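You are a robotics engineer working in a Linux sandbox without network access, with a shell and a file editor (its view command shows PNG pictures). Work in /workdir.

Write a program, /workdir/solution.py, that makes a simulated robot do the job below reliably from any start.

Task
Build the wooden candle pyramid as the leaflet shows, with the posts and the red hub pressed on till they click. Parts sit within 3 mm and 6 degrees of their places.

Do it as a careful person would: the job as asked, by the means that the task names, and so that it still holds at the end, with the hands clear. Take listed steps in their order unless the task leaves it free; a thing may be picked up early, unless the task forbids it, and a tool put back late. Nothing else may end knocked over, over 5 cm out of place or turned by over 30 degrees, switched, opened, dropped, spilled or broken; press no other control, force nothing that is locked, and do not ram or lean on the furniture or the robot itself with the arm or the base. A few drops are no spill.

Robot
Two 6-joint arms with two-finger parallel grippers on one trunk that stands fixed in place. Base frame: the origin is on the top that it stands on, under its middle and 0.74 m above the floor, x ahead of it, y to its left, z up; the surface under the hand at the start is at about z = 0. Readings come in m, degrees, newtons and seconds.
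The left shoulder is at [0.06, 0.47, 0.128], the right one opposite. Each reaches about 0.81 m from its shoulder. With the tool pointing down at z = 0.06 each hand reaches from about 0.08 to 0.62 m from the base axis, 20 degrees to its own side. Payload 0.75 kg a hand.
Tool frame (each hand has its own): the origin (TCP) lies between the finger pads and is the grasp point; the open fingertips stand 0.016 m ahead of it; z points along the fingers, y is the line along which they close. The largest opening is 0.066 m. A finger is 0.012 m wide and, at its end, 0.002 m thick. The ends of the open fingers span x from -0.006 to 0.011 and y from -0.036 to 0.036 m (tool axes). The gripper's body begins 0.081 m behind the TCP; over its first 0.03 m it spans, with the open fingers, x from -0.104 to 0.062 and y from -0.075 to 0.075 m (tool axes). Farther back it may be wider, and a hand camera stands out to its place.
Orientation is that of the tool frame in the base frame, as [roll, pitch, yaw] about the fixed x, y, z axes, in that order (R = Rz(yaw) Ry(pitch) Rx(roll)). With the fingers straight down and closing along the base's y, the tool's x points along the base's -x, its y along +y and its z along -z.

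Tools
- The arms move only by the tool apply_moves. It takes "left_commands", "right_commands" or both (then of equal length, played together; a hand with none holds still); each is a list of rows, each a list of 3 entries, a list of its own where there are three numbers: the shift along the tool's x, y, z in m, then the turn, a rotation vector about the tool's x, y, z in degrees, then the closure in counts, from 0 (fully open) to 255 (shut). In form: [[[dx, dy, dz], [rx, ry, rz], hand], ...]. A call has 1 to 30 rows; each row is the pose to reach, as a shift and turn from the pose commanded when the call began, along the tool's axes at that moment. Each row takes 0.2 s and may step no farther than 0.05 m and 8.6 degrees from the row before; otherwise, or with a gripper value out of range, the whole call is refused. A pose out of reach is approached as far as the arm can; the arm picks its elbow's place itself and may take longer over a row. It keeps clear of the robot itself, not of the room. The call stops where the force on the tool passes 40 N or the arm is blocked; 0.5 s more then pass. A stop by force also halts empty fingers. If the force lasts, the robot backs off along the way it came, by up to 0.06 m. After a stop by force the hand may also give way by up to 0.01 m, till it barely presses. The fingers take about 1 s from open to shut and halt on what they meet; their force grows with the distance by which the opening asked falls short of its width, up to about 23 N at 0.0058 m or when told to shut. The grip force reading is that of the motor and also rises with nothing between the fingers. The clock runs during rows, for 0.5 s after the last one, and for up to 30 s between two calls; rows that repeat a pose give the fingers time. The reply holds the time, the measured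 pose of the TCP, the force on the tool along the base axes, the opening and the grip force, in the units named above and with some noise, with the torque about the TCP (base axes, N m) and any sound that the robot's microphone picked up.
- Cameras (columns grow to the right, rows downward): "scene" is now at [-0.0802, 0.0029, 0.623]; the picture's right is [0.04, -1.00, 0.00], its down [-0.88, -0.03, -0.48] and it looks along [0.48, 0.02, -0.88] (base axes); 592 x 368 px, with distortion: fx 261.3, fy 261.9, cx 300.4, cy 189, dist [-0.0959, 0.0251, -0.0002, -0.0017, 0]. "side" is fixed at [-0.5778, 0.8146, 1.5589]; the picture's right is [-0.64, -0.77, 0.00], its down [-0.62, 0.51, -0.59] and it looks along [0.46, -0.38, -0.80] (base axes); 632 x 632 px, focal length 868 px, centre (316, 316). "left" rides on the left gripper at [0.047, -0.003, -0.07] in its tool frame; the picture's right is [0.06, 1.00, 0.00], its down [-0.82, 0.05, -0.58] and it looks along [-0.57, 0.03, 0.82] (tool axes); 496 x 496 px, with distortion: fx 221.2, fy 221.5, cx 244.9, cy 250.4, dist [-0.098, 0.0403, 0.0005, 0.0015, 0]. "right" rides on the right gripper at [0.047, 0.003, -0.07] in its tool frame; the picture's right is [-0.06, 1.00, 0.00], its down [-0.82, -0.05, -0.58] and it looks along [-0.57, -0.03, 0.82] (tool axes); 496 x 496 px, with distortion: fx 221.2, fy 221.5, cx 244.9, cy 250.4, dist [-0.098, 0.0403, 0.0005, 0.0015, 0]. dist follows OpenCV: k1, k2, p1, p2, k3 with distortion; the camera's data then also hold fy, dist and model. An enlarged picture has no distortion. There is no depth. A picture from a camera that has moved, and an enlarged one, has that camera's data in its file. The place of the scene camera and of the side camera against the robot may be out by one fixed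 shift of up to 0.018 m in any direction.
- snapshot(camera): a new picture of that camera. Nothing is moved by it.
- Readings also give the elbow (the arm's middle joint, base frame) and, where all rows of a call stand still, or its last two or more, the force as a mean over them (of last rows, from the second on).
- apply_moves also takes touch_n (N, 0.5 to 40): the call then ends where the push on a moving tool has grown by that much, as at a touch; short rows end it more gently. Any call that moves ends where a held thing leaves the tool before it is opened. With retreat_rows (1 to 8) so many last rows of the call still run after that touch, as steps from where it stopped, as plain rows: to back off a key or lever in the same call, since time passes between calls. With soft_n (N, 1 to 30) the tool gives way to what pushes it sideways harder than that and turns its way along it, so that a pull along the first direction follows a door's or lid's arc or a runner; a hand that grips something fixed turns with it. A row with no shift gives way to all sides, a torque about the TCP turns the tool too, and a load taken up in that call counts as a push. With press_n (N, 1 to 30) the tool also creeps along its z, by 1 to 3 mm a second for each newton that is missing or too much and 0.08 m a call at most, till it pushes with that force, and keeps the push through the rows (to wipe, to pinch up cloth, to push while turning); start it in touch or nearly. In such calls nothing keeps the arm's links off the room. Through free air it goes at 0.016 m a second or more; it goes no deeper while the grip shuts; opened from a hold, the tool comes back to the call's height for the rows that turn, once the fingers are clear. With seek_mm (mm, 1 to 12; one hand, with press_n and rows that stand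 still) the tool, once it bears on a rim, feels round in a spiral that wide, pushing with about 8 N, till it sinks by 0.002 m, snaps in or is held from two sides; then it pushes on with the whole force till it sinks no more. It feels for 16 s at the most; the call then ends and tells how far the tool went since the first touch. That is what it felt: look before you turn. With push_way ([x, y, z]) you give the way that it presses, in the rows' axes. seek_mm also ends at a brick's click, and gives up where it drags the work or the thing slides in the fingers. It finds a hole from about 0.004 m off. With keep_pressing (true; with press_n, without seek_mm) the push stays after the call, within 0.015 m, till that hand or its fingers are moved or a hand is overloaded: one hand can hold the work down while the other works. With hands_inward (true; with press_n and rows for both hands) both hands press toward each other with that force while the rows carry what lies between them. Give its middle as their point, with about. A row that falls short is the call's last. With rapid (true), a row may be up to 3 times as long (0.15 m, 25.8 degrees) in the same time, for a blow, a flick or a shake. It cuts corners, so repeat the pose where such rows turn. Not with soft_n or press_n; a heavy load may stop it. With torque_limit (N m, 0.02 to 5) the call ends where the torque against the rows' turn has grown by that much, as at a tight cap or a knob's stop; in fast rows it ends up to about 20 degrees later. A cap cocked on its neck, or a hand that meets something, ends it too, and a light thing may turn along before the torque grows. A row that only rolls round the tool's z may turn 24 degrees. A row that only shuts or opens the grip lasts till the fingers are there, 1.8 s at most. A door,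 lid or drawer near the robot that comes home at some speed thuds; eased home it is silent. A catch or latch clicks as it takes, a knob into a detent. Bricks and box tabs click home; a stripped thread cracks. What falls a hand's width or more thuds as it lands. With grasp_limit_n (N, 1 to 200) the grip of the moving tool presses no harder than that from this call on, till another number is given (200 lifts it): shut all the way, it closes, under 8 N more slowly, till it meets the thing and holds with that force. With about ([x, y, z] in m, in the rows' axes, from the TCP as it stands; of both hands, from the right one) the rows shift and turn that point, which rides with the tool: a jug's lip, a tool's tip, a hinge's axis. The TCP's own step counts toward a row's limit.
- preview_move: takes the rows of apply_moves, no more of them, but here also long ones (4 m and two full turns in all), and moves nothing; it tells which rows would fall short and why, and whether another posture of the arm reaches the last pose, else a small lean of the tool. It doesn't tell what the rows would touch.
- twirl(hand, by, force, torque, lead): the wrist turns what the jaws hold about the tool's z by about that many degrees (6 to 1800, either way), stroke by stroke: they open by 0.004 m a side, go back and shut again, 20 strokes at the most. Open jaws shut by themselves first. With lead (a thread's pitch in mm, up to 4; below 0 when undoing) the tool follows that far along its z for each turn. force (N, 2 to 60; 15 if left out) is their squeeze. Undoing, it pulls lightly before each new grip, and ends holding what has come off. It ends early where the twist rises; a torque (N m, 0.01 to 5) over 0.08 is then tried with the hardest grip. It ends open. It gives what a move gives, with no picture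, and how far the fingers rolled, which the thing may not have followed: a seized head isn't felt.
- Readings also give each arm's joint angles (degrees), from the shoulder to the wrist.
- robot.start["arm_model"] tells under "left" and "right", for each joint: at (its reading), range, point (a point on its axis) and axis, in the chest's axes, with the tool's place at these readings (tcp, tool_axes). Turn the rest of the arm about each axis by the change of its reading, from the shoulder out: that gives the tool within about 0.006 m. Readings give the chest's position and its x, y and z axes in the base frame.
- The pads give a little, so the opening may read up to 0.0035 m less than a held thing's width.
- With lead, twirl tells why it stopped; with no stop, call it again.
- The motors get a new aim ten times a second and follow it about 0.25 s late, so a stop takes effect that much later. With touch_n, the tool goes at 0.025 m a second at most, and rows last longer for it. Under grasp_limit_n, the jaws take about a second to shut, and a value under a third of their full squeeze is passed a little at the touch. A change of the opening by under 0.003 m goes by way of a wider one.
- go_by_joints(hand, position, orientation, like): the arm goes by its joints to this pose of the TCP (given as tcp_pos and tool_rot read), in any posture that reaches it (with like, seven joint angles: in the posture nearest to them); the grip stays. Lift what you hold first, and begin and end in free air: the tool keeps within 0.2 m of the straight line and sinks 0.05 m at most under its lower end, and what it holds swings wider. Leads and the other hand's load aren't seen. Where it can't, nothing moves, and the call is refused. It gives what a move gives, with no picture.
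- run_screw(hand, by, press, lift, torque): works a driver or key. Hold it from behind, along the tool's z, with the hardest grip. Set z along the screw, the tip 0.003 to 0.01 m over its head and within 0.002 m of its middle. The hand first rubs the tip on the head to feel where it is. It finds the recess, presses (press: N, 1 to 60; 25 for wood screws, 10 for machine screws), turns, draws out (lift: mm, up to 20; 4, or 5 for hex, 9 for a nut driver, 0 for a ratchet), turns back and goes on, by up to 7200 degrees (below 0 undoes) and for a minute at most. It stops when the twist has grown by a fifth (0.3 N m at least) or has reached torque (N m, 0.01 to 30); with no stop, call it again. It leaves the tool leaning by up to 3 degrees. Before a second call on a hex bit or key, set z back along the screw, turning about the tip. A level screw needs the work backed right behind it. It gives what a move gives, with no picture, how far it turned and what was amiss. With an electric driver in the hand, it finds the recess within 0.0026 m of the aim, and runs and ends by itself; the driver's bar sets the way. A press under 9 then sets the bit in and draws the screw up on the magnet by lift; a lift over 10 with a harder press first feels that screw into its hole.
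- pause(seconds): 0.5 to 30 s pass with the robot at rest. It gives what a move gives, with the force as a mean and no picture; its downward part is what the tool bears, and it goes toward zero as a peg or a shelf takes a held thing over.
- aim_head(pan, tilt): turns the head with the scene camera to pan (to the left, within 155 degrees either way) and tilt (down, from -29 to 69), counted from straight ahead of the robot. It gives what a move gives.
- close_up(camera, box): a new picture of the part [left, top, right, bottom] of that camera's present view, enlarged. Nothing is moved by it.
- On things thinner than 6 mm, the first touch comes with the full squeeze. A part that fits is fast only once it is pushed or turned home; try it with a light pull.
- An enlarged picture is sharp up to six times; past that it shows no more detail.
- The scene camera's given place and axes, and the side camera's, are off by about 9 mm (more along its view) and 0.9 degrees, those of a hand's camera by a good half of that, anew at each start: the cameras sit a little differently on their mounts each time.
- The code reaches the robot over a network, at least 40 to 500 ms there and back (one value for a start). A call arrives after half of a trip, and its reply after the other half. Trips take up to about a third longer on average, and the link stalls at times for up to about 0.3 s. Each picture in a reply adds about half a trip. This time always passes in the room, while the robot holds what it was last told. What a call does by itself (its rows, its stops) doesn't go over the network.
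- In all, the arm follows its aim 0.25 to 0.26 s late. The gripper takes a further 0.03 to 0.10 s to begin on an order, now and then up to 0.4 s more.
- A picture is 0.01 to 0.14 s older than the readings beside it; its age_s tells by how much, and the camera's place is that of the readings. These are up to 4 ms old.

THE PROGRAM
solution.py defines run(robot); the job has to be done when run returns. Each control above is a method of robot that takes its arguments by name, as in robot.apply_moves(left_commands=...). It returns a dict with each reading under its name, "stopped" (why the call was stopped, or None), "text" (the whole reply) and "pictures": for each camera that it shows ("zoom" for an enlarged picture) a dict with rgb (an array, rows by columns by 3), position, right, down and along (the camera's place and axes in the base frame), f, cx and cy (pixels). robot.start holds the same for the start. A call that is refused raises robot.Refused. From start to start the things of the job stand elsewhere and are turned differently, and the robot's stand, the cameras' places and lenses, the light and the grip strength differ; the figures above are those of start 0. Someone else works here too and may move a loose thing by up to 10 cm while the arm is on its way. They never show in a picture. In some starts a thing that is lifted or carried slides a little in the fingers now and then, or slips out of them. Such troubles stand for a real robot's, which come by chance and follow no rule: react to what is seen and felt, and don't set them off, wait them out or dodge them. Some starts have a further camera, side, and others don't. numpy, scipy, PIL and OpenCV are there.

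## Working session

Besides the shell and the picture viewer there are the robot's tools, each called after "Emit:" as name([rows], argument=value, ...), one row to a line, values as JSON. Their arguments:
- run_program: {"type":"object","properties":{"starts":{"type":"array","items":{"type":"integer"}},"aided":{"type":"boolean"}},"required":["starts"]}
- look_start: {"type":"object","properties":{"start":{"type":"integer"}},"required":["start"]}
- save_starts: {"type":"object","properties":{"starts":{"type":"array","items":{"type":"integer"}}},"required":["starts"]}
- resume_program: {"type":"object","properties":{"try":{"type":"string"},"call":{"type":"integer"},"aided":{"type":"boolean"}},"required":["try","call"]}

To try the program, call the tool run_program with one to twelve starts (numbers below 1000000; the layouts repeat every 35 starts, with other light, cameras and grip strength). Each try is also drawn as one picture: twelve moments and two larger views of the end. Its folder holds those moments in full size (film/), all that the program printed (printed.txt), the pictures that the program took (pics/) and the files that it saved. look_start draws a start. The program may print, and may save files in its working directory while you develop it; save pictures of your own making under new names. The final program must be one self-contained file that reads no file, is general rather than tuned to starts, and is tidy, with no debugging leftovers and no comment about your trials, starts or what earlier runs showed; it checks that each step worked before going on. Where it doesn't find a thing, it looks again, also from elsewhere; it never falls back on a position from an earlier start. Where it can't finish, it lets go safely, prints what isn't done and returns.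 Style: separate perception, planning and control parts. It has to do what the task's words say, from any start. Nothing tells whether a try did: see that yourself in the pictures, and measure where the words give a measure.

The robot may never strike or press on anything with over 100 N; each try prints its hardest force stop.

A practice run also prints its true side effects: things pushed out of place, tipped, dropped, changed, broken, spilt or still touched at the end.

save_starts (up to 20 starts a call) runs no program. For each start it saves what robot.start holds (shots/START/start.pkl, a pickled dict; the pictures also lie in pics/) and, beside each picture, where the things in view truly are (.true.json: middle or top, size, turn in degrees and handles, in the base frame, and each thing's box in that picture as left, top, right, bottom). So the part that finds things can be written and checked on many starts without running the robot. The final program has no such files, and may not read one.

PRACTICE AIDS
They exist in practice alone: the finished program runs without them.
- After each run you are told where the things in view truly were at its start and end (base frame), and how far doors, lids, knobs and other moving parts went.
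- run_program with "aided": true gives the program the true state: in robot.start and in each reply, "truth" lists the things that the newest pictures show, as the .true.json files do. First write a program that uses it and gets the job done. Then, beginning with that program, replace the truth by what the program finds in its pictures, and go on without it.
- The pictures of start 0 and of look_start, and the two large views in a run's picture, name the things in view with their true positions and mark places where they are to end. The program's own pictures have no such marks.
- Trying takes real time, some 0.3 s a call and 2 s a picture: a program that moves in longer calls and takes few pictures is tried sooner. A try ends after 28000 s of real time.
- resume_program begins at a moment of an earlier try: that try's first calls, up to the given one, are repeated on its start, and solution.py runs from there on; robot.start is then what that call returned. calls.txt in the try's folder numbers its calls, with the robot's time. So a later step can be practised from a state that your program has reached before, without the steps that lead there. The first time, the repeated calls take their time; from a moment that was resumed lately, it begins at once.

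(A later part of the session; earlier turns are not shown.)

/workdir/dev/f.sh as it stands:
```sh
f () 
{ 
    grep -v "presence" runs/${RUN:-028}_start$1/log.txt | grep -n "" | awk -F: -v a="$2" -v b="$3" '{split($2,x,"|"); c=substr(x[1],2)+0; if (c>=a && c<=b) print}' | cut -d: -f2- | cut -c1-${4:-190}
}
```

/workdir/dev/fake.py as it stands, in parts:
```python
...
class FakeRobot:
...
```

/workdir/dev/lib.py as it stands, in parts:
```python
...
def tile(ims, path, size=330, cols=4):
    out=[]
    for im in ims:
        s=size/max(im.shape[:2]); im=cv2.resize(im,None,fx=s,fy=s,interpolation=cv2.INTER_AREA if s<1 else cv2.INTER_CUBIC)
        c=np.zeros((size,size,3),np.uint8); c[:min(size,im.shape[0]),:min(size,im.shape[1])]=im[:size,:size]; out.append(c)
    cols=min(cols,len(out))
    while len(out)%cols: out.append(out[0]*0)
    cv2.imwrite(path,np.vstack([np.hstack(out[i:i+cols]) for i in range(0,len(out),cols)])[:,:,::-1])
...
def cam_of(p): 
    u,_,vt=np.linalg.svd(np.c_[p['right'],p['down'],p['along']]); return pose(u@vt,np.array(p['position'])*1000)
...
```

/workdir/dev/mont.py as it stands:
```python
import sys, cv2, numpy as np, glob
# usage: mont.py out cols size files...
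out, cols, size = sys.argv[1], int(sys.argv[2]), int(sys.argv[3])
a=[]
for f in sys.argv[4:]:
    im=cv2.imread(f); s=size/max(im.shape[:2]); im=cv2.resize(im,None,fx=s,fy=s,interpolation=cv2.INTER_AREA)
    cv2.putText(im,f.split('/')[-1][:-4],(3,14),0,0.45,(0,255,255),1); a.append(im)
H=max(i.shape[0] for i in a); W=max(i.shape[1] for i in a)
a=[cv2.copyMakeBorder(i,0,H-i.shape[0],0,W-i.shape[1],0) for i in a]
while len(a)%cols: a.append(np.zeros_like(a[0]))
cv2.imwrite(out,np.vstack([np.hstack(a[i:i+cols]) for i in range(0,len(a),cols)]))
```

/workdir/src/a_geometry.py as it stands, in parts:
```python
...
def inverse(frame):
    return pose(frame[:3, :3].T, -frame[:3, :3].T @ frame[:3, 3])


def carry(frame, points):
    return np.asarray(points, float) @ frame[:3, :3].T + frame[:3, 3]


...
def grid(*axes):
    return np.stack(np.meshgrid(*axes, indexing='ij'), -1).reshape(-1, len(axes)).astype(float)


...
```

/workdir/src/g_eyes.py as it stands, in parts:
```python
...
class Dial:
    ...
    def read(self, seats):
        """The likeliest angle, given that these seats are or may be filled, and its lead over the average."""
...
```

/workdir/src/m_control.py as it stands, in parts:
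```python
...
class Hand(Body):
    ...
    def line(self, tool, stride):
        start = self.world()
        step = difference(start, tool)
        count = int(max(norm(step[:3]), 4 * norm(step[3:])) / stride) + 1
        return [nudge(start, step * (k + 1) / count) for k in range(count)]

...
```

```bash
cd /workdir; . dev/f.sh; export RUN=030; python - <<'E'
import cv2, numpy as np
ims=[]
for n in (217,218,219,220):
    im=cv2.imread(f'runs/030_start44/fits/{n}.jpg'); ims.append(cv2.resize(im[150:450,0:250],None,fx=2.6,fy=2.6,interpolation=cv2.INTER_CUBIC))
cv2.imwrite('/tmp/a.png',np.vstack([np.hstack(ims[:2]),np.hstack(ims[2:])]))
E
grep -h "mount\|prepared" runs/030_start35/log.txt | cut -c1-250; f 35 100 310 200 | grep -v "approach off\|fit [0-9]\|glide\|turned\|travel" | head -90
```

```text
[31|38] mount left True [-3.44 -1.73  5.08 -0.19  0.08 -0.15]
[42|61] mount right True [-0.57 -2.85 -3.4   0.16 -0.11  0.2 ]
[50|80] prepared; lost [] offsets [ 0.26 -0.16  0.39 -0.48  0.31  0.84] [ 0.79 -0.01 -0.06 -2.68  1.12  0.27] table (array([ -61.73, -577.09,   -0.  ]), array([785.91, 632.89,   0.  ]))
[100|158]   in hand [ 0.23  0.29 -1.09  0.63 -0.08  0.28] F [-0.1  0.3 -5.7] gap 21.7 q [  70.   39.   70.   33.   74. -103.]
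[100|158] ----- FIT snowman right [394.2 -46.6  27.1] yaw -84 tilt 0.2
[105|169]   head says [-0.1  -0.01  0.08  0.04 -0.07] 0.78/249 0.92/37
[112|180]   lined up in 9 [-0.39 -0.31  0.81 -0.24 -0.06 -0.  ] aside [-0.2 -0. ]
[113|181]   stroke -11.3 [ 1.33 -0.86  5.18  0.11 -0.35  0.  ] F [-0.1 -1.2  8.2] gap 21.7 q [ 45.  26.  92.  29.  38. -53.]
[118|187]   head says [-0.05  0.05 -0.2  -0.72  0.83] 0.78/249 0.87/88
[126|200]   lined up in 10 [ 0.91 -0.09 -0.36 -0.15  0.18 -0.  ] aside [-0.9  -0.03]
[127|202]   stroke -10.1 [ 0.39 -1.62  5.39  0.16 -0.03  0.  ] F [ 0.2 -0.8  4.3] gap 21.6 q [ 42.  25.  97.  45.  33. -69.]
[132|207]   head says [-0.01  0.03  0.06  0.22 -0.3 ] 0.79/249 0.88/96
[137|216]   lined up in 7 [-0.85  0.3  -1.04  0.24  0.2   0.  ] aside [0.5 0. ]
[138|217]   stroke -9.5 [ 1.2   0.64  6.62  0.36 -0.39  0.  ] F [ 1.3 -0.6  7.6] gap 21.6 q [ 42.  25.  98.  48.  32. -71.]
[143|222]   head says [-0.04 -0.02  0.15  0.38 -0.49] 0.78/249 0.88/93
[149|231]   lined up in 8 [ 0.24  0.38 -0.8   0.07  0.29 -0.  ] aside [-0.3  0.8]
[150|232]   stroke -9.7 [ 2.15  1.21  7.06  0.12 -0.37  0.  ] F [ 0.8 -0.7  6.1] gap 21.7 q [ 42.  25.  97.  47.  32. -71.]
[155|238]   head says [-0.34 -0.17  0.14  0.52 -0.77] 0.79/248 0.88/87
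[156|241]   lined up in 3 [-0.6  -0.12  2.8   0.08 -0.19  0.  ] aside [-0.3 -0.8]
[157|243]   stroke -13.3 [ 1.6  -0.3   6.2   0.45 -0.61  0.  ] F [-0.5 -0.7  6.9] gap 21.0 q [ 42.  25.  97.  45.  32. -69.]
[162|248]   head says [-0.04 -0.01  0.11  0.33 -0.44] 0.79/248 0.91/84
[169|259]   lined up in 9 [-0.11  0.04 -0.59 -0.04 -0.07  0.  ] aside [ 1.3 -0. ]
[170|260]   stroke -9.9 [ 2.26  0.25  6.05  0.32 -0.35  0.  ] F [-1.2 -1.1  7. ] gap 21.0 q [ 42.  25.  97.  45.  32. -69.]
[175|265]   head says [-0.14 -0.11  0.17  0.34 -0.44] 0.79/249 0.89/85
[189|286]   lined up in 16 [-1.51  0.15  0.92 -0.11  0.2  -0.  ] aside [-1.5  0.6]
[190|287]   stroke -11.4 [-1.91  0.94  6.16  0.26 -0.08  0.  ] F [ 0.6 -0.2  7.6] gap 21.0 q [ 42.  25.  97.  45.  33. -70.]
[195|292]   head says [-0.07  0.03  0.04  0.31 -0.4 ] 0.79/249 0.90/88
[200|300]   lined up in 7 [-0.16  0.63 -1.07  0.09 -0.21  0.  ] aside [-1.2 -0.8]
[201|302]   stroke -9.4 [-0.36 -1.53  5.05  0.27 -0.38  0.  ] F [-3.2 -2.8  6.9] gap 21.0 q [ 42.  25.  97.  46.  33. -71.]
[203|303] !!!!! SETBACK the snowman would not go in
[204|306] ----- FIT snowman right [358.4  -2.6  27. ] yaw -152 tilt 0.2
[209|317]   head says [0. 0. 0. 0. 0.] 0.00/0 0.00/0
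[212|322]   lined up in 5 [ 0.39  0.17 -0.68  0.13  0.09 -0.  ] aside [-0.2 -0. ]
[213|323]   stroke -9.8 [-1.21  0.15  1.43  0.14  0.08 -0.  ] F [0.  0.6 3. ] gap 21.0 q [ 68.  31.  87. -42.  47.  83.]
[214|324]   stroke -3.4 [-1.19  0.14 -0.76  0.11 -0.05  0.  ] F [0.1 2.2 4.9] gap 21.0 q [ 68.  31.  87. -43.  46.  83.]
[219|328]   LEFT snowman seated [-0.06  0.32 -0.21 -0.09 -0.47  0.  ]
[219|328]   TRUTH [361.  -2.  52.] 27.0 0 believed [358.4  -3.9  26.8] yaw -151 tilt 0.4
[220|328] ===== PICK snowman right cost 5.9 grip 2 spare False at [ 237.4 -256.4    0. ] yaw 0 tilt 0.0 
[226|343]   grasp miss [ 1.68 -0.19  1.01 -0.7   0.18 -1.1 ] F [0.9 2.5 4.2] gap 38.0 q [ 70.   7. 130. -30.  58. 133.]
[229|346]   in hand [ 1.42 -0.25  0.69 -0.62 -0.4  -1.05] F [ 0.2 -0.9 -4.9] gap 21.5 q [ 70.   2. 128. -28.  64. 129.]
[229|346] ----- FIT snowman right [399.6 -45.3  27.2] yaw 164 tilt 0.2
[235|362]   head says [-0.02 -0.15  0.2   0.24 -0.  ] 0.76/247 0.87/100
[242|372]   lined up in 9 [-0.05 -0.02  1.36  0.03 -0.12  0.  ] aside [-0.2  0. ]
[243|374]   stroke -11.9 [ 1.81  0.04  6.29  0.45 -0.26  0.  ] F [-1.1 -1.8  9. ] gap 21.5 q [ 40.  38.  71.  35.  67. -91.]
[248|380]   head says [-0.05 -0.02  0.   -0.06  0.03] 0.79/248 0.86/102
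[251|386]   lined up in 5 [ 0.06  0.57 -0.72  0.02 -0.17  0.  ] aside [-0.9  0. ]
[252|387]   stroke -9.8 [-0.11  0.94  6.1   0.24 -0.21  0.  ] F [ 1.3 -0.5  6.9] gap 21.5 q [ 40.  38.  72.  35.  66. -91.]
[257|392]   head says [-0.02  0.03 -0.01 -0.06  0.07] 0.76/250 0.89/101
[260|398]   lined up in 5 [-0.63  0.05  1.23 -0.05 -0.01 -0.  ] aside [0.5 0. ]
[261|400]   stroke -11.7 [ 1.08  0.41  5.77  0.25 -0.23  0.  ] F [ 0.3 -1.3  7.7] gap 21.5 q [ 40.  38.  71.  35.  66. -91.]
[266|406]   head says [-0.02  0.01  0.01 -0.05  0.08] 0.77/250 0.89/100
[270|413]   lined up in 6 [ 0.8  -0.47 -2.42 -0.1  -0.04 -0.  ] aside [-0.3  0.8]
[271|414]   stroke -8.1 [ 1.67  0.42  8.77  0.37 -0.31  0.  ] F [ 2.3 -0.8 10. ] gap 21.3 q [ 40.  38.  72.  35.  66. -90.]
[276|420]   head says [-0.18 -0.7   0.7   1.46 -0.23] 0.77/250 0.81/96
[287|437]   lined up in 13 [ 0.02 -0.7   2.62 -0.09 -0.01 -0.  ] aside [-0.29 -0.8 ]
[288|438]   stroke -13.1 [ 0.18 -2.32  5.18  0.14 -0.13  0.  ] F [ 0.  -2.9  8.4] gap 21.3 q [ 39.  37.  72.  36.  66. -91.]
[293|445]   head says [-0.05 -0.09  0.09  0.14  0.01] 0.78/248 0.85/97
[307|466]   lined up in 16 [ 1.2   0.85  2.53  0.07 -0.27  0.  ] aside [ 1.3  -0.01]
[308|468]   stroke -13.0 [ 2.75 -0.31  6.18  0.61 -0.36  0.  ] F [ 1.9 -1.6 10.4] gap 21.3 q [ 39.  38.  71.  36.  66. -91.]
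```

View /tmp/a.png

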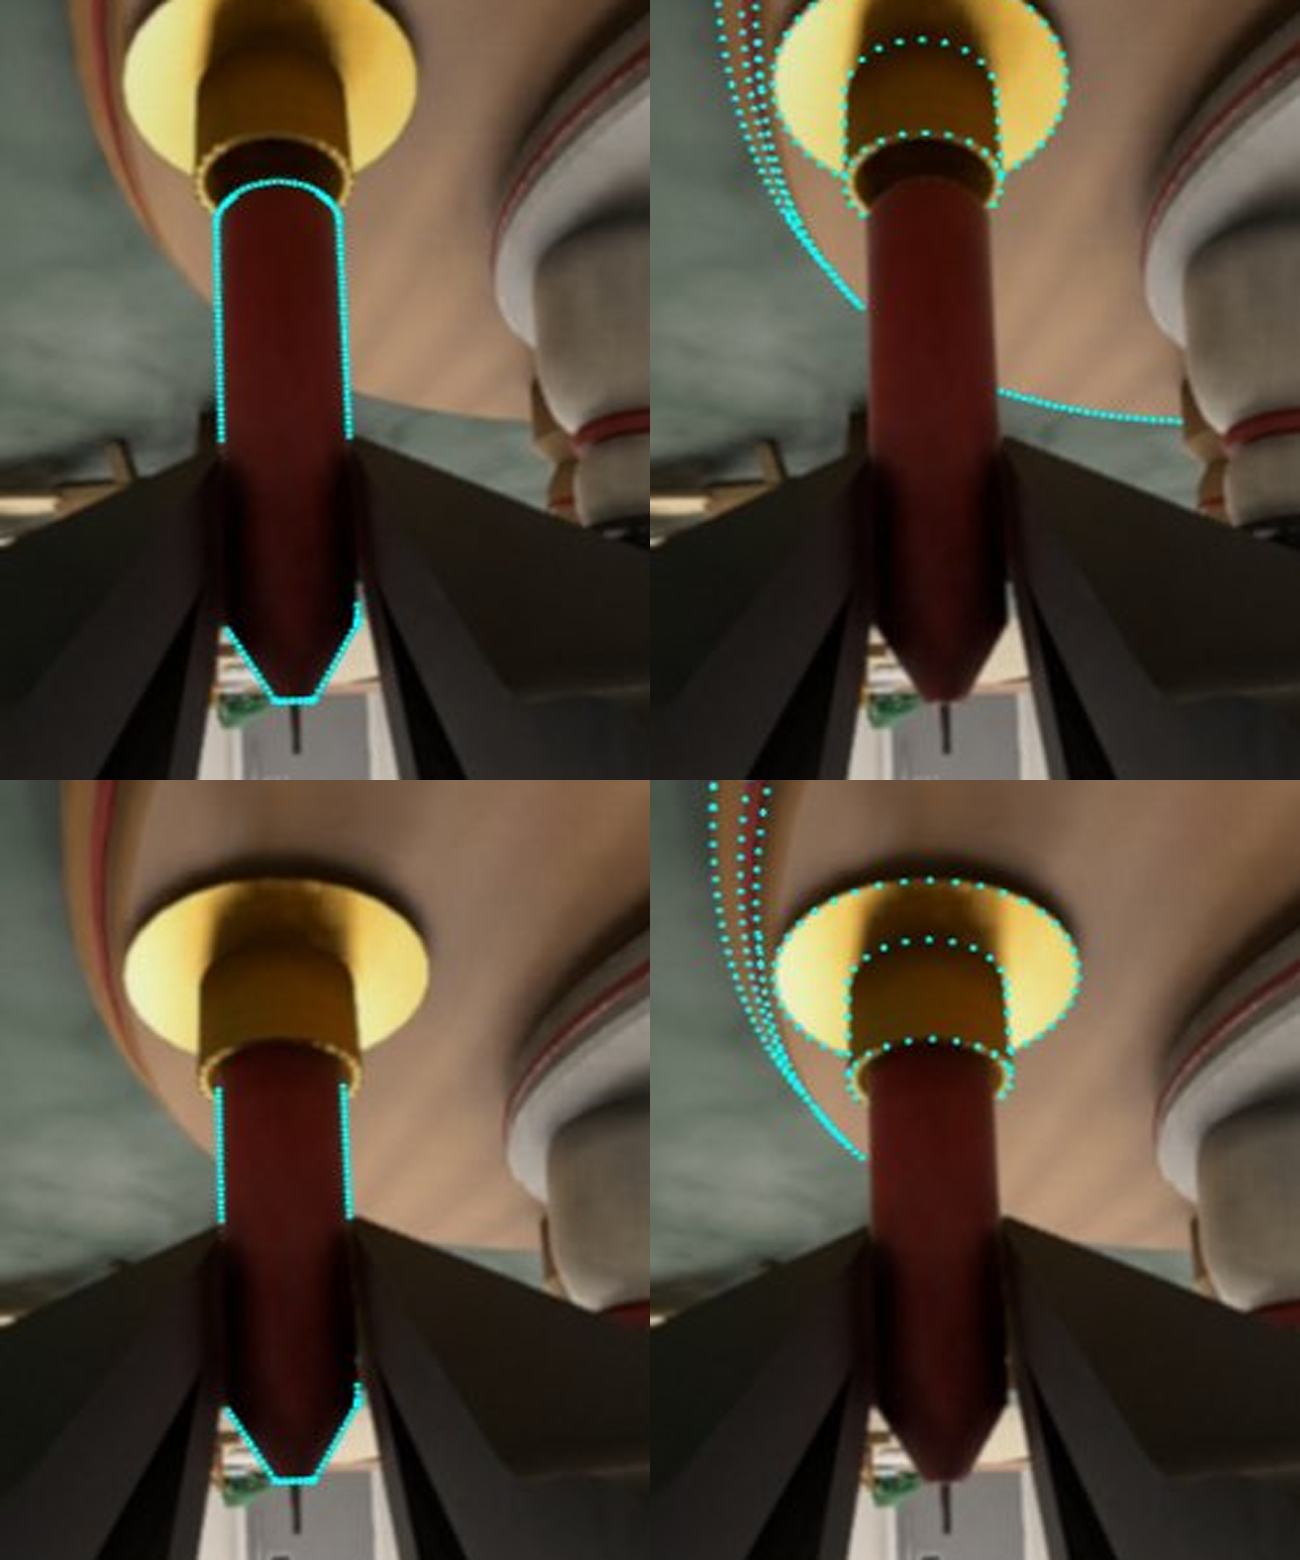

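```bash
cd /workdir; . dev/f.sh; export RUN=030; f 35 309 400 200 | grep -v "approach off\|fit [0-9]\|glide\|travel" | head -50; f 35 244 251 200
```

```text
[310|469]   turned turntable by 0.2 lead 208
[313|475]   head says [-0.05 -0.09  0.09  0.08  0.03] 0.78/249 0.88/97
[316|480]   lined up in 5 [-0.34  0.4  -1.49  0.   -0.23  0.  ] aside [-1.5   0.61]
[317|482]   stroke -9.0 [-0.86  1.07  5.93  0.23 -0.2   0.  ] F [-1.1 -2.5  7. ] gap 21.3 q [ 40.  38.  72.  36.  66. -91.]
[319|483]   turned turntable by -0.1 lead 255
[322|488]   head says [-0.01  0.04 -0.03 -0.12  0.07] 0.77/250 0.88/96
[327|496]   lined up in 7 [-0.17 -0.09  2.36 -0.08 -0.15  0.  ] aside [-1.2 -0.8]
[328|498]   stroke -12.9 [-0.65 -0.86  1.74  0.08 -0.18  0.  ] F [1.7 0.4 2.7] gap 21.3 q [ 40.  38.  73.  36.  65. -91.]
[329|499]   stroke -3.7 [-0.55 -1.17 -0.55  0.29 -0.21  0.  ] F [ 1.1 -1.4  7.5] gap 21.3 q [ 39.  38.  73.  36.  65. -91.]
[334|504]   turned turntable by 0.5 lead 674
[334|504]   LEFT snowman seated [-0.02 -0.29  0.47  0.27  0.26  0.  ]
[334|504]   TRUTH [404. -42.  52.] 13.0 0 believed [401.6 -43.4  27.7] yaw 162 tilt 0.6
[335|504] ===== PICK snowman right cost 15.8 grip 24 spare True at [ 279.3 -397.9    0. ] yaw -0 tilt 0.0 spot
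[341|521]   grasp miss [-0.11  0.19  1.62 -0.01  0.43 -0.16] F [4.1 0.5 0.2] gap 38.5 q [ 16.  23. 113.   4.  88.   1.]
[344|525]   in hand [-0.28 -0.09  2.06  0.13  0.43 -0.32] F [ 0.1 -0.6 -4.1] gap 21.4 q [ 16.  19. 112.   4.  94.   1.]
[344|525] ----- SET DOWN snowman [ 93.3 -62.1   0. ] yaw 15 tilt 0.0
[348|534]   stroke -12.2  F [0.4 1.2 3.3] gap 21.4 q [70. 43. 76. 31. 96. 35.]
[352|538]   LEFT snowman loose [ 93.6 -61.4  -2.6] yaw 15 tilt 0.5
[352|538]   TRUTH [ 96. -60.  25.] 121.0 0 believed [ 93.6 -61.4  -2.6] yaw 15 tilt 0.5
[354|548] ===== PICK snowman left cost 6.0 grip 2 spare False at [ 93.6 -61.4  -2.6] yaw 15 tilt 0.5 
[361|560]   grasp miss [-0.81 -0.2   1.07  0.1   0.09  0.28] F [-0.8  7.   0.9] gap 38.2 q [-80.  29.  93. -30.  38.  61.]
[364|564]   in hand [-1.58 -0.14  1.01  0.24 -0.48  0.23] F [ 0.4 -0.5 -5. ] gap 22.0 q [-80.  26.  91. -27.  42.  57.]
[364|564] ----- FIT snowman left [414.9  13.9  27.2] yaw 17 tilt 0.2
[366|570]   turned turntable by 0.4 lead 343
[369|574]   head says [ 0.01 -0.02 -0.02 -0.04 -0.02] 0.76/249 0.70/84
[371|578]   lined up in 4 [ 0.5  -0.24  0.01  0.1   0.06  0.  ] aside [-0.2 -0. ]
[372|580]   stroke -10.5 [-0.04  0.64  0.83  0.15  0.26  0.  ] F [ 2.2 -2.4  2.6] gap 21.5 q [-43.  45.  60. -30.  70.  84.]
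[373|581]   stroke -2.8 [ 0.54  0.21 -0.96  0.    0.04  0.  ] F [ 2.1 -0.7  4. ] gap 21.5 q [-43.  45.  60. -31.  69.  84.]
[378|586]   turned turntable by 0.0 lead 882
[378|586]   LEFT snowman seated [-0.34  0.11 -0.19  0.51 -0.58  0.  ]
[378|586]   TRUTH [416.  15.  52.] 142.0 0 believed [413.2  14.7  27. ] yaw 19 tilt 0.9
[379|586] ===== PICK post left cost 0.0 grip 1 spare False at [ 228.2 -109.7    0. ] yaw -0 tilt 0.0 
[384|600]   grasp miss [-1.63 -0.09  0.07 -0.15  0.15 -0.22] F [-3.5 10.3  0.1] gap 35.8 q [-74.  42.  60.   0.  57.   0.]
[387|603]   in hand [-4.12 -0.07  0.07 -0.14 -0.71 -0.29] F [ 0.6 -1.4 -4.9] gap 12.8 q [-74.  40.  57.   0.  62.   0.]
[387|603] ----- FIT post left [363.4  57.8  15.9] yaw 22 tilt 0.1
[392|610]   head says [-0.02 -0.02 -0.    0.01 -0.02] 0.95/231 0.70/52
[393|612]   lined up in 3 [-0.5  -0.3  -0.32 -0.03  0.01 -0.  ] aside [-0.2  0. ]
[394|613]   stroke -10.2 [ 0.42  0.64  6.39 -0.03  0.01 -0.  ] F [ 0.6 -1.3  3.3] gap 12.8 q [-54.  22.  90.   1.  46.  -2.]
[395|615]   TEXT ['heard: snap'] None
[395|615]   stroke -8.4 [ 0.52  0.74 -0.11 -0.02 -0.19 -0.  ] F [ 1.1 -2.6  9.3] gap 12.8 q [-54.  23.  91.   1.  45.  -2.]
[399|619]   LEFT post seated [-0.01 -0.07  0.19  0.05  0.1   0.  ]
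[399|619]   TRUTH [366.  58.  77.] -70.0 0 believed [363.9  57.4  16.1] yaw 22 tilt 0.0
[244|375]   glide off by [-1.2  -0.59 -1.63] [ 0.45 -0.66 18.63  0.15  0.13 -0.  ] F [ 0.   0.5 -4.4] gap 21.5 q [ 40.  37.  70.  34.  69. -90.]
[245|375]   fit 97 right snowman ok sup 0.71/0.72 n 184 sur 0.5 [ 0.26 -0.43 -0.7   1.44  1.34 -0.09]
[245|375]   fit 98 right turntable ok sup 0.83 n 260 sur 0.6 [ 0.33 -0.25  0.16  0.02  0.06  0.01]
[245|375]   turned turntable by 0.0 lead 255
[246|380]     approach off by [ 3.21 -1.34 -0.59] joints [-0.09  0.45 -0.72 -0.17 -0.08  0.07] drag [ 0.42  1.    1.    1.   -1.   -1.  ] 
[247|380]   fit 99 right snowman ok sup 0.68/0.76 n 183 sur 0.6 [ 0.39 -0.37 -0.76  1.49  1.47 -0.02]
[247|380]   fit 100 right turntable ok sup 0.83 n 260 sur 0.4 [-0.02 -0.11 -0.01  0.02  0.04  0.01]
[248|380]   head says [-0.05 -0.02  0.   -0.06  0.03] 0.79/248 0.86/102
[249|383]     approach off by [ 0.63  0.7  -0.83] joints [ 0.08  0.05  0.09  0.07 -0.35 -0.03] drag [ 0.42  1.    1.    1.   -1.   -1.  ] keep
[250|385]     approach off by [ 0.86  0.52 -0.93] joints [ 0.06  0.1   0.02  0.07 -0.33 -0.03] drag [-0.19  1.    1.    1.   -1.   -1.  ] 
[251|386]     approach off by [ 0.01  0.56 -0.73] joints [ 0.05  0.02  0.12  0.08 -0.19 -0.31] drag [-0.19  1.    1.    1.   -1.   -1.  ] keep
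[251|386]   lined up in 5 [ 0.06  0.57 -0.72  0.02 -0.17  0.  ] aside [-0.9  0. ]
```

```bash
cd /workdir; grep -n "FOUND vane\|FORGET\|prepared\|SETBACK" runs/030_start46/log.txt | cut -c1-170 | head -30; grep -B6 "tilt 148.9" runs/030_start46/log.txt | head -12 | cut -c1-170; cat dev/refind.py | head -40
```

```text
17:[14|12]   FOUND vane [398.8 394.8  21. ] yaw -180 tilt 3.4
19:[15|12]   FOUND vane [477.9 313.   12.7] yaw -70 tilt 34.6
21:[16|12]   FOUND vane [526.7 166.3  12.8] yaw -109 tilt 33.9
23:[17|12]   FOUND vane [342.1 269.2  12.6] yaw -111 tilt 34.9
25:[18|12]   FOUND vane [182.7 257.1  13. ] yaw 64 tilt 33.7
27:[19|12]   FORGET vane [159.1 444.6  13. ] yaw 53 tilt 32.8
29:[20|12]   FORGET vane [ 378.5 -268.5   13. ] yaw 153 tilt 32.8
31:[21|12]   FORGET vane [ 340.2 -338.3   13. ] yaw 143 tilt 32.8
33:[22|12]   FORGET vane [259.9 524.1  13. ] yaw -157 tilt 32.8
49:[33|12]   FORGET vane [141.4 463.5  13. ] yaw 11 tilt 157.7
51:[34|12]   FORGET vane [138.  483.7  13. ] yaw 13 tilt 32.8
53:[35|12]   FORGET vane [231.2 507.2   5.5] yaw -166 tilt 79.1
55:[36|12]   FORGET vane [260.  499.7  13. ] yaw -177 tilt 32.8
57:[37|12]   FORGET vane [199.5 518.8   5.5] yaw -66 tilt 79.1
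59:[38|12]   FORGET vane [256.9 532.9  13. ] yaw -147 tilt 32.8
61:[40|12]   FOUND vane [150.2 457.3  13. ] yaw 23 tilt 148.9
78:[63|112] prepared; lost [] offsets [-1.2   0.2  -0.49  2.15 -0.5   1.45] [-0.4   0.1   0.3   0.31  0.54 -2.2 ] table (array([ -62.32, -577.07,   -0.  ]), array([783.31
560:[475|871]   FORGET vane [ 91.3 -97.6  58. ] yaw 91 tilt 37.6
571:[483|882]   FOUND vane [  73.9 -115.5   12.8] yaw 77 tilt 33.8
730:[627|1175] !!!!! SETBACK no vane can be brought to its place
735:[631|1184] !!!!! SETBACK no vane can be brought to its place
739:[634|1184] !!!!! SETBACK no vane can be brought to its place
743:[637|1184] !!!!! SETBACK no vane can be brought to its place
[36|12]   FORGET vane [260.  499.7  13. ] yaw -177 tilt 32.8
[37|12]   fit 27 scene vane FAIL sup 0.09 n 189 sur 0.5 [ 1.11  0.05 -0.59  0.53 -3.44 -0.19]
[37|12]   FORGET vane [199.5 518.8   5.5] yaw -66 tilt 79.1
[38|12]   fit 28 scene vane FAIL sup 0.12 n 212 sur 2.2 [-6.48  0.25 -1.95 -0.41 -9.85 -1.03]
[38|12]   FORGET vane [256.9 532.9  13. ] yaw -147 tilt 32.8
[40|12]   fit 29 scene vane ok sup 0.60 n 175 sur 1.9 [ 3.64  0.34  0.01 -8.8  -0.51 -1.69]
[40|12]   FOUND vane [150.2 457.3  13. ] yaw 23 tilt 148.9
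"""python dev/refind.py run start call_overview tile_calls.. : search a head mosaic from a run for everything"""
exec(open('/workdir/dev/lib.py').read()); exec(open('/workdir/dev/fake.py').read())
from PIL import Image
def pic(path):
    p=json.load(open(path[:-4]+'.json')); p['rgb']=np.array(Image.open(path).convert('RGB')); return p
def mosaic(run,i,cs):
    d=f'/workdir/runs/{run}_start{i}'; calls=[int(l.split()[0]) for l in open(d+'/calls.txt') if 'close_up' in l]; Zm=dict(zip(calls,sorted(glob.glob(d+'/pics/*zoom.png'))))
    r=FakeRobot(i%35); ps=[pic(Zm[c]) for c in cs]; p0=pic(d+'/pics/000_scene.png'); r.big[:]=0
    for t in ps:
        g=r.F/t['f']; cv2.warpAffine(t['rgb'],np.array([[g,0,r.c[0]-g*t['cx']],[0,g,r.c[1]-g*t['cy']]]),(3400,2200),r.big,cv2.INTER_CUBIC,cv2.BORDER_TRANSPARENT)
    r.d['full']=ps[0]; r.d['scene']={**p0,**{k:ps[0][k] for k in ('position','right','down','along')}}; r.start['pictures']['scene']=r.d['scene']
    return r
SHOW=[]; _c=Survey.confirm
def confirm(self,camera,thing,rivals):
    ok=_c(self,camera,thing,rivals)
    if VERB:
        print('  ',thing.kind.name,ok,[(f[:3,3].round().tolist(),round(tilt_of(f))) for f in rivals],'->',thing.world()[:3,3],round(tilt_of(thing.world())))
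        SHOW.append(draw(self.eyes.frame(camera,[thing]),[(thing.kind.solid,inverse(camera.world())@thing.world())],text=str(ok)))
    return ok
Survey.confirm=confirm; VERB=False
if __name__=='__main__':
    r=mosaic(sys.argv[1],int(sys.argv[2]),list(map(int,sys.argv[3:]))); rig=Rig(r); scene=Scene(rig); eyes=Eyes(rig,scene); S=Survey(rig,scene,eyes)
    for h in rig.hands.values(): h.arm.joints=h.parking
    v=S.overview(rig.head); S.map_table(v); S.sweep(rig.head,v); print('lost',[t.kind.name for t in scene.lost()],'seated',[s.kind.name for s in scene.seats if s.part])
    for t in scene.all(SNOWMAN): print(t.world()[:3,3],tilt_of(t.world()),S.presence(rig.head,v,t))
    VERB=True; _p=Survey.presence
    def pr(self,c,v,t,*a):
        r=_p(self,c,v,t,*a); print('   presence',t.kind.name,t.world()[:3,3].round(),round(float(r),2)); return r
    Survey.presence=pr; S.search_seats(rig.head); print('seated',[s.kind.name for s in scene.seats if s.part]); scene.lost() and S.sweep(rig.head,v); print('lost',[t.kind.name for t in scene.lost()])
    SHOW.insert(0,eyes.frame(rig.head,[scene.one(BASE)]).rgb); tile(SHOW[:12],'/tmp/m%s.png'%sys.argv[2],400,4)
```

```bash
cd /workdir; python dev/mont.py /tmp/a.png 3 520 runs/030_start46/fits/{013,014,023,024,025,029}.jpg; sed -n '26,28p;48,52p' runs/030_start46/log.txt | cut -c1-150; sed -n '722,745p' runs/030_start46/log.txt | cut -c1-150
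```

```text
[19|12]   fit 12 scene vane FAIL sup 0.49 n 212 sur 0.5 [ 0.97  1.48  0.91  0.23  0.72 -0.78]
[19|12]   FORGET vane [159.1 444.6  13. ] yaw 53 tilt 32.8
[20|12]   fit 13 scene vane FAIL sup 0.18 n 220 sur 0.8 [ 1.05 -1.24 -0.43 -0.37  1.62  3.66]
[33|12]   fit 23 scene vane FAIL sup 0.39 n 156 sur 2.2 [ 0.99  7.2   1.99 -5.68  3.24 -7.27]
[33|12]   FORGET vane [141.4 463.5  13. ] yaw 11 tilt 157.7
[34|12]   fit 24 scene vane FAIL sup 0.22 n 214 sur 0.4 [ 0.57  1.24  0.83 -1.08 -1.    2.6 ]
[34|12]   FORGET vane [138.  483.7  13. ] yaw 13 tilt 32.8
[35|12]   fit 25 scene vane FAIL sup 0.11 n 217 sur 1.3 [ 5.43  1.55  4.19  0.98 -2.57 -0.25]
[621|1165]   fit 248 left hub ok sup 0.89 n 137 sur 2.2 [-0.54  0.41  0.34  0.02 -0.06  0.18]
[623|1169]   swing gain 59 by 80
[626|1175]   fit 249 left hub ok sup 0.87 n 197 sur 0.4 [ 0.03 -0.41 -0.08  0.09 -0.07 -0.51]
[626|1175]   turned hub by -21.5 lead 4183
[626|1175]   fit 250 left vane ok sup 0.90 n 187 sur 1.2 [ 0.49  0.29 -0.06 -2.39  2.45  0.32]
[626|1175]   LEFT vane seated [ 0.46  0.24 -0.08 -2.34  2.39  0.21]
[626|1175]   TRUTH [271.  57. 175.] 154.0 5 believed [312.7  37.2 176.3] yaw 154 tilt 3.6
[627|1175]   presence bas 0.94, rac 0.64, tur 0.88, cro 0.69, hub 1.00, van 1.00, van 1.00, van 0.85, van 0.89, van 0.95, van 0.84, pos 0.98, pos 1.00
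[627|1175] !!!!! SETBACK no vane can be brought to its place
[628|1175]   presence bas 0.94, rac 0.63, tur 0.88, cro 0.70, hub 1.00, van 1.00, van 1.00, van 0.85, van 0.89, van 0.95, van 0.83, pos 0.98, pos 1.00
[628|1175] travel left to [399. 422. 373.] [ -8.  -8.  72.   0. 100.   0.] room 25.0 25.0
[630|1184]   fit 251 scene base ok sup 0.96 n 245 sur 0.8 [-0.42  0.14  0.02 -0.01  0.01  0.08]
[631|1184]   fit 252 scene vane ok sup 0.46/0.74 n 191 sur 0.9 [ 2.68  2.02 -0.39 -2.54 -2.   -3.06]
[631|1184] !!!!! SETBACK no vane can be brought to its place
[632|1184]   presence bas 0.94, rac 0.64, tur 0.89, cro 0.70, hub 0.60, van 0.94, van 0.94, van 0.87, van 0.85, van 0.96, van 0.87, pos 0.98, pos 1.00
[633|1184]   fit 253 scene base ok sup 0.96 n 244 sur 0.2 [-0.04  0.04  0.01 -0.01  0.    0.01]
[634|1184]   fit 254 scene vane ok sup 0.75 n 190 sur 0.2 [-0.44  0.39 -0.3  -0.06 -0.04 -0.05]
[634|1184] !!!!! SETBACK no vane can be brought to its place
[635|1184]   presence bas 0.94, rac 0.63, tur 0.89, cro 0.70, hub 0.60, van 0.94, van 0.94, van 0.87, van 0.85, van 0.95, van 0.87, pos 0.99, pos 1.00
[636|1184]   fit 255 scene base ok sup 0.96 n 245 sur 0.2 [-0.03 -0.    0.02 -0.   -0.    0.01]
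[637|1184]   fit 256 scene vane ok sup 0.75 n 190 sur 0.1 [-0.34  0.28 -0.22 -0.04 -0.03 -0.03]
[637|1184] !!!!! SETBACK no vane can be brought to its place
[637|1184] END free ['vane'] real 1957 cpu 194 {'measure': 82, 'measure_turning': 41, 'search': 37, 'route': 7, 'next_move': 19, 'seat_for': 1, 'spot_
```

View /tmp/a.png

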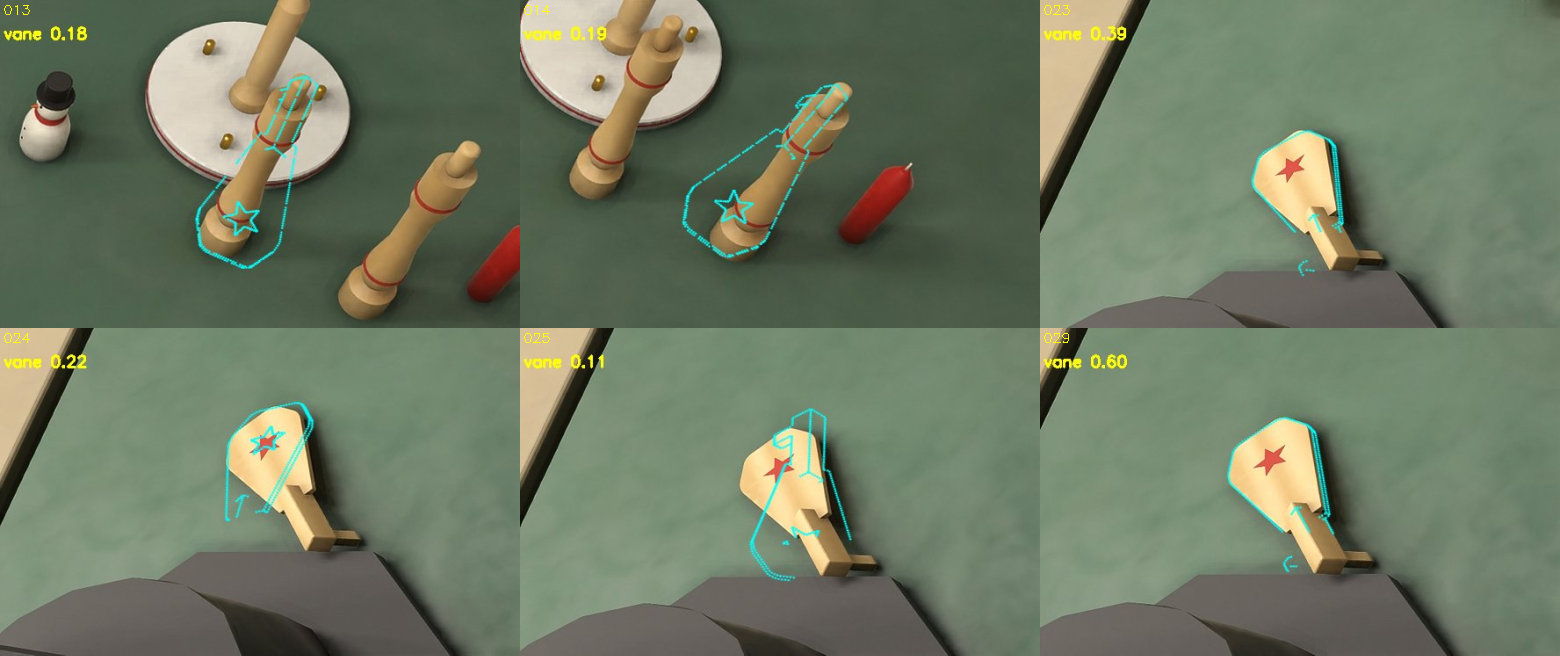

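```bash
cd /workdir; cat dev/fake.py | head -50; cat > dev/foot.py <<'E'
exec(open('/workdir/dev/lib.py').read()); exec(open('/workdir/dev/fake.py').read())
ims=[]
for i in (3,11):
    r=FakeRobot(i); p=r.d['full']; eye=inverse(cam_of(r.d['scene']))
    for side in (1,-1):
        g=grid(np.arange(220,-100,-0.5),np.arange(160,-160,-0.5)+470*side,[10]); s=carry(eye,g); px=(s[:,:2]/s[:,2:]*r.F+r.c).reshape(640,640,2).astype(np.float32)
        im=cv2.remap(r.big,px,None,cv2.INTER_LINEAR); im=np.uint8(255*(im/255)**0.6)
        for k in range(0,640,40): cv2.line(im,(k,0),(k,8),(255,255,0)); cv2.line(im,(0,k),(8,k),(255,255,0))
        cv2.circle(im,(320,320),212,(0,255,255),1); cv2.circle(im,(320,320),3,(0,255,255),1); ims.append(im)
tile(ims,'/tmp/a.png',640,2)
E
OMP_NUM_THREADS=1 python dev/foot.py
```

```text
"""offline stand-in for the robot: scene close-ups from saved tiles"""
class FakeRobot:
    F=1100
    def __init__(s,i):
        s.d=d=pickle.load(open(f'/workdir/data/{i}.pkl','rb')); s.start={**d['start'],**d['reading'],'pictures':{c:d[c] for c in ('scene','left','right')}}; s.n=0
        s.c=np.array([1700,1100.]); s.big=np.zeros((2200,3400,3),np.uint8)
        for k,t in enumerate([d['full']]+d['tiles']):
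            g=s.F/t['f']; M=np.array([[g,0,s.c[0]-g*t['cx']],[0,g,s.c[1]-g*t['cy']]])
            cv2.warpAffine(t['rgb'],M,(3400,2200),s.big,cv2.INTER_CUBIC,cv2.BORDER_TRANSPARENT)
    def close_up(s,camera,box):
        p=s.d['scene']; s.n+=1; K=np.array([[p['f'],0,p['cx']],[0,p['fy'],p['cy']],[0,0,1]])
        if box[2]-box[0]>580: return {'text':'','pictures':{'zoom':s.d['full']}}
        c=cv2.undistortPoints(np.array(box,float).reshape(2,1,2),K,np.array(p['dist']))[:,0]
        f=592/(c[1,0]-c[0,0]); h=int(f*(c[1,1]-c[0,1])); cx,cy=-f*c[0]; g=f/s.F
        src=s.big if g>.8 else cv2.GaussianBlur(s.big,(0,0),.35/g)
        rgb=cv2.warpAffine(src,np.array([[g,0,cx-g*s.c[0]],[0,g,cy-g*s.c[1]]]),(592,h),flags=cv2.INTER_CUBIC)
        return {'text':'','pictures':{'zoom':dict(rgb=rgb,f=f,cx=cx,cy=cy,**{k:p[k] for k in('position','right','down','along')})}}
```

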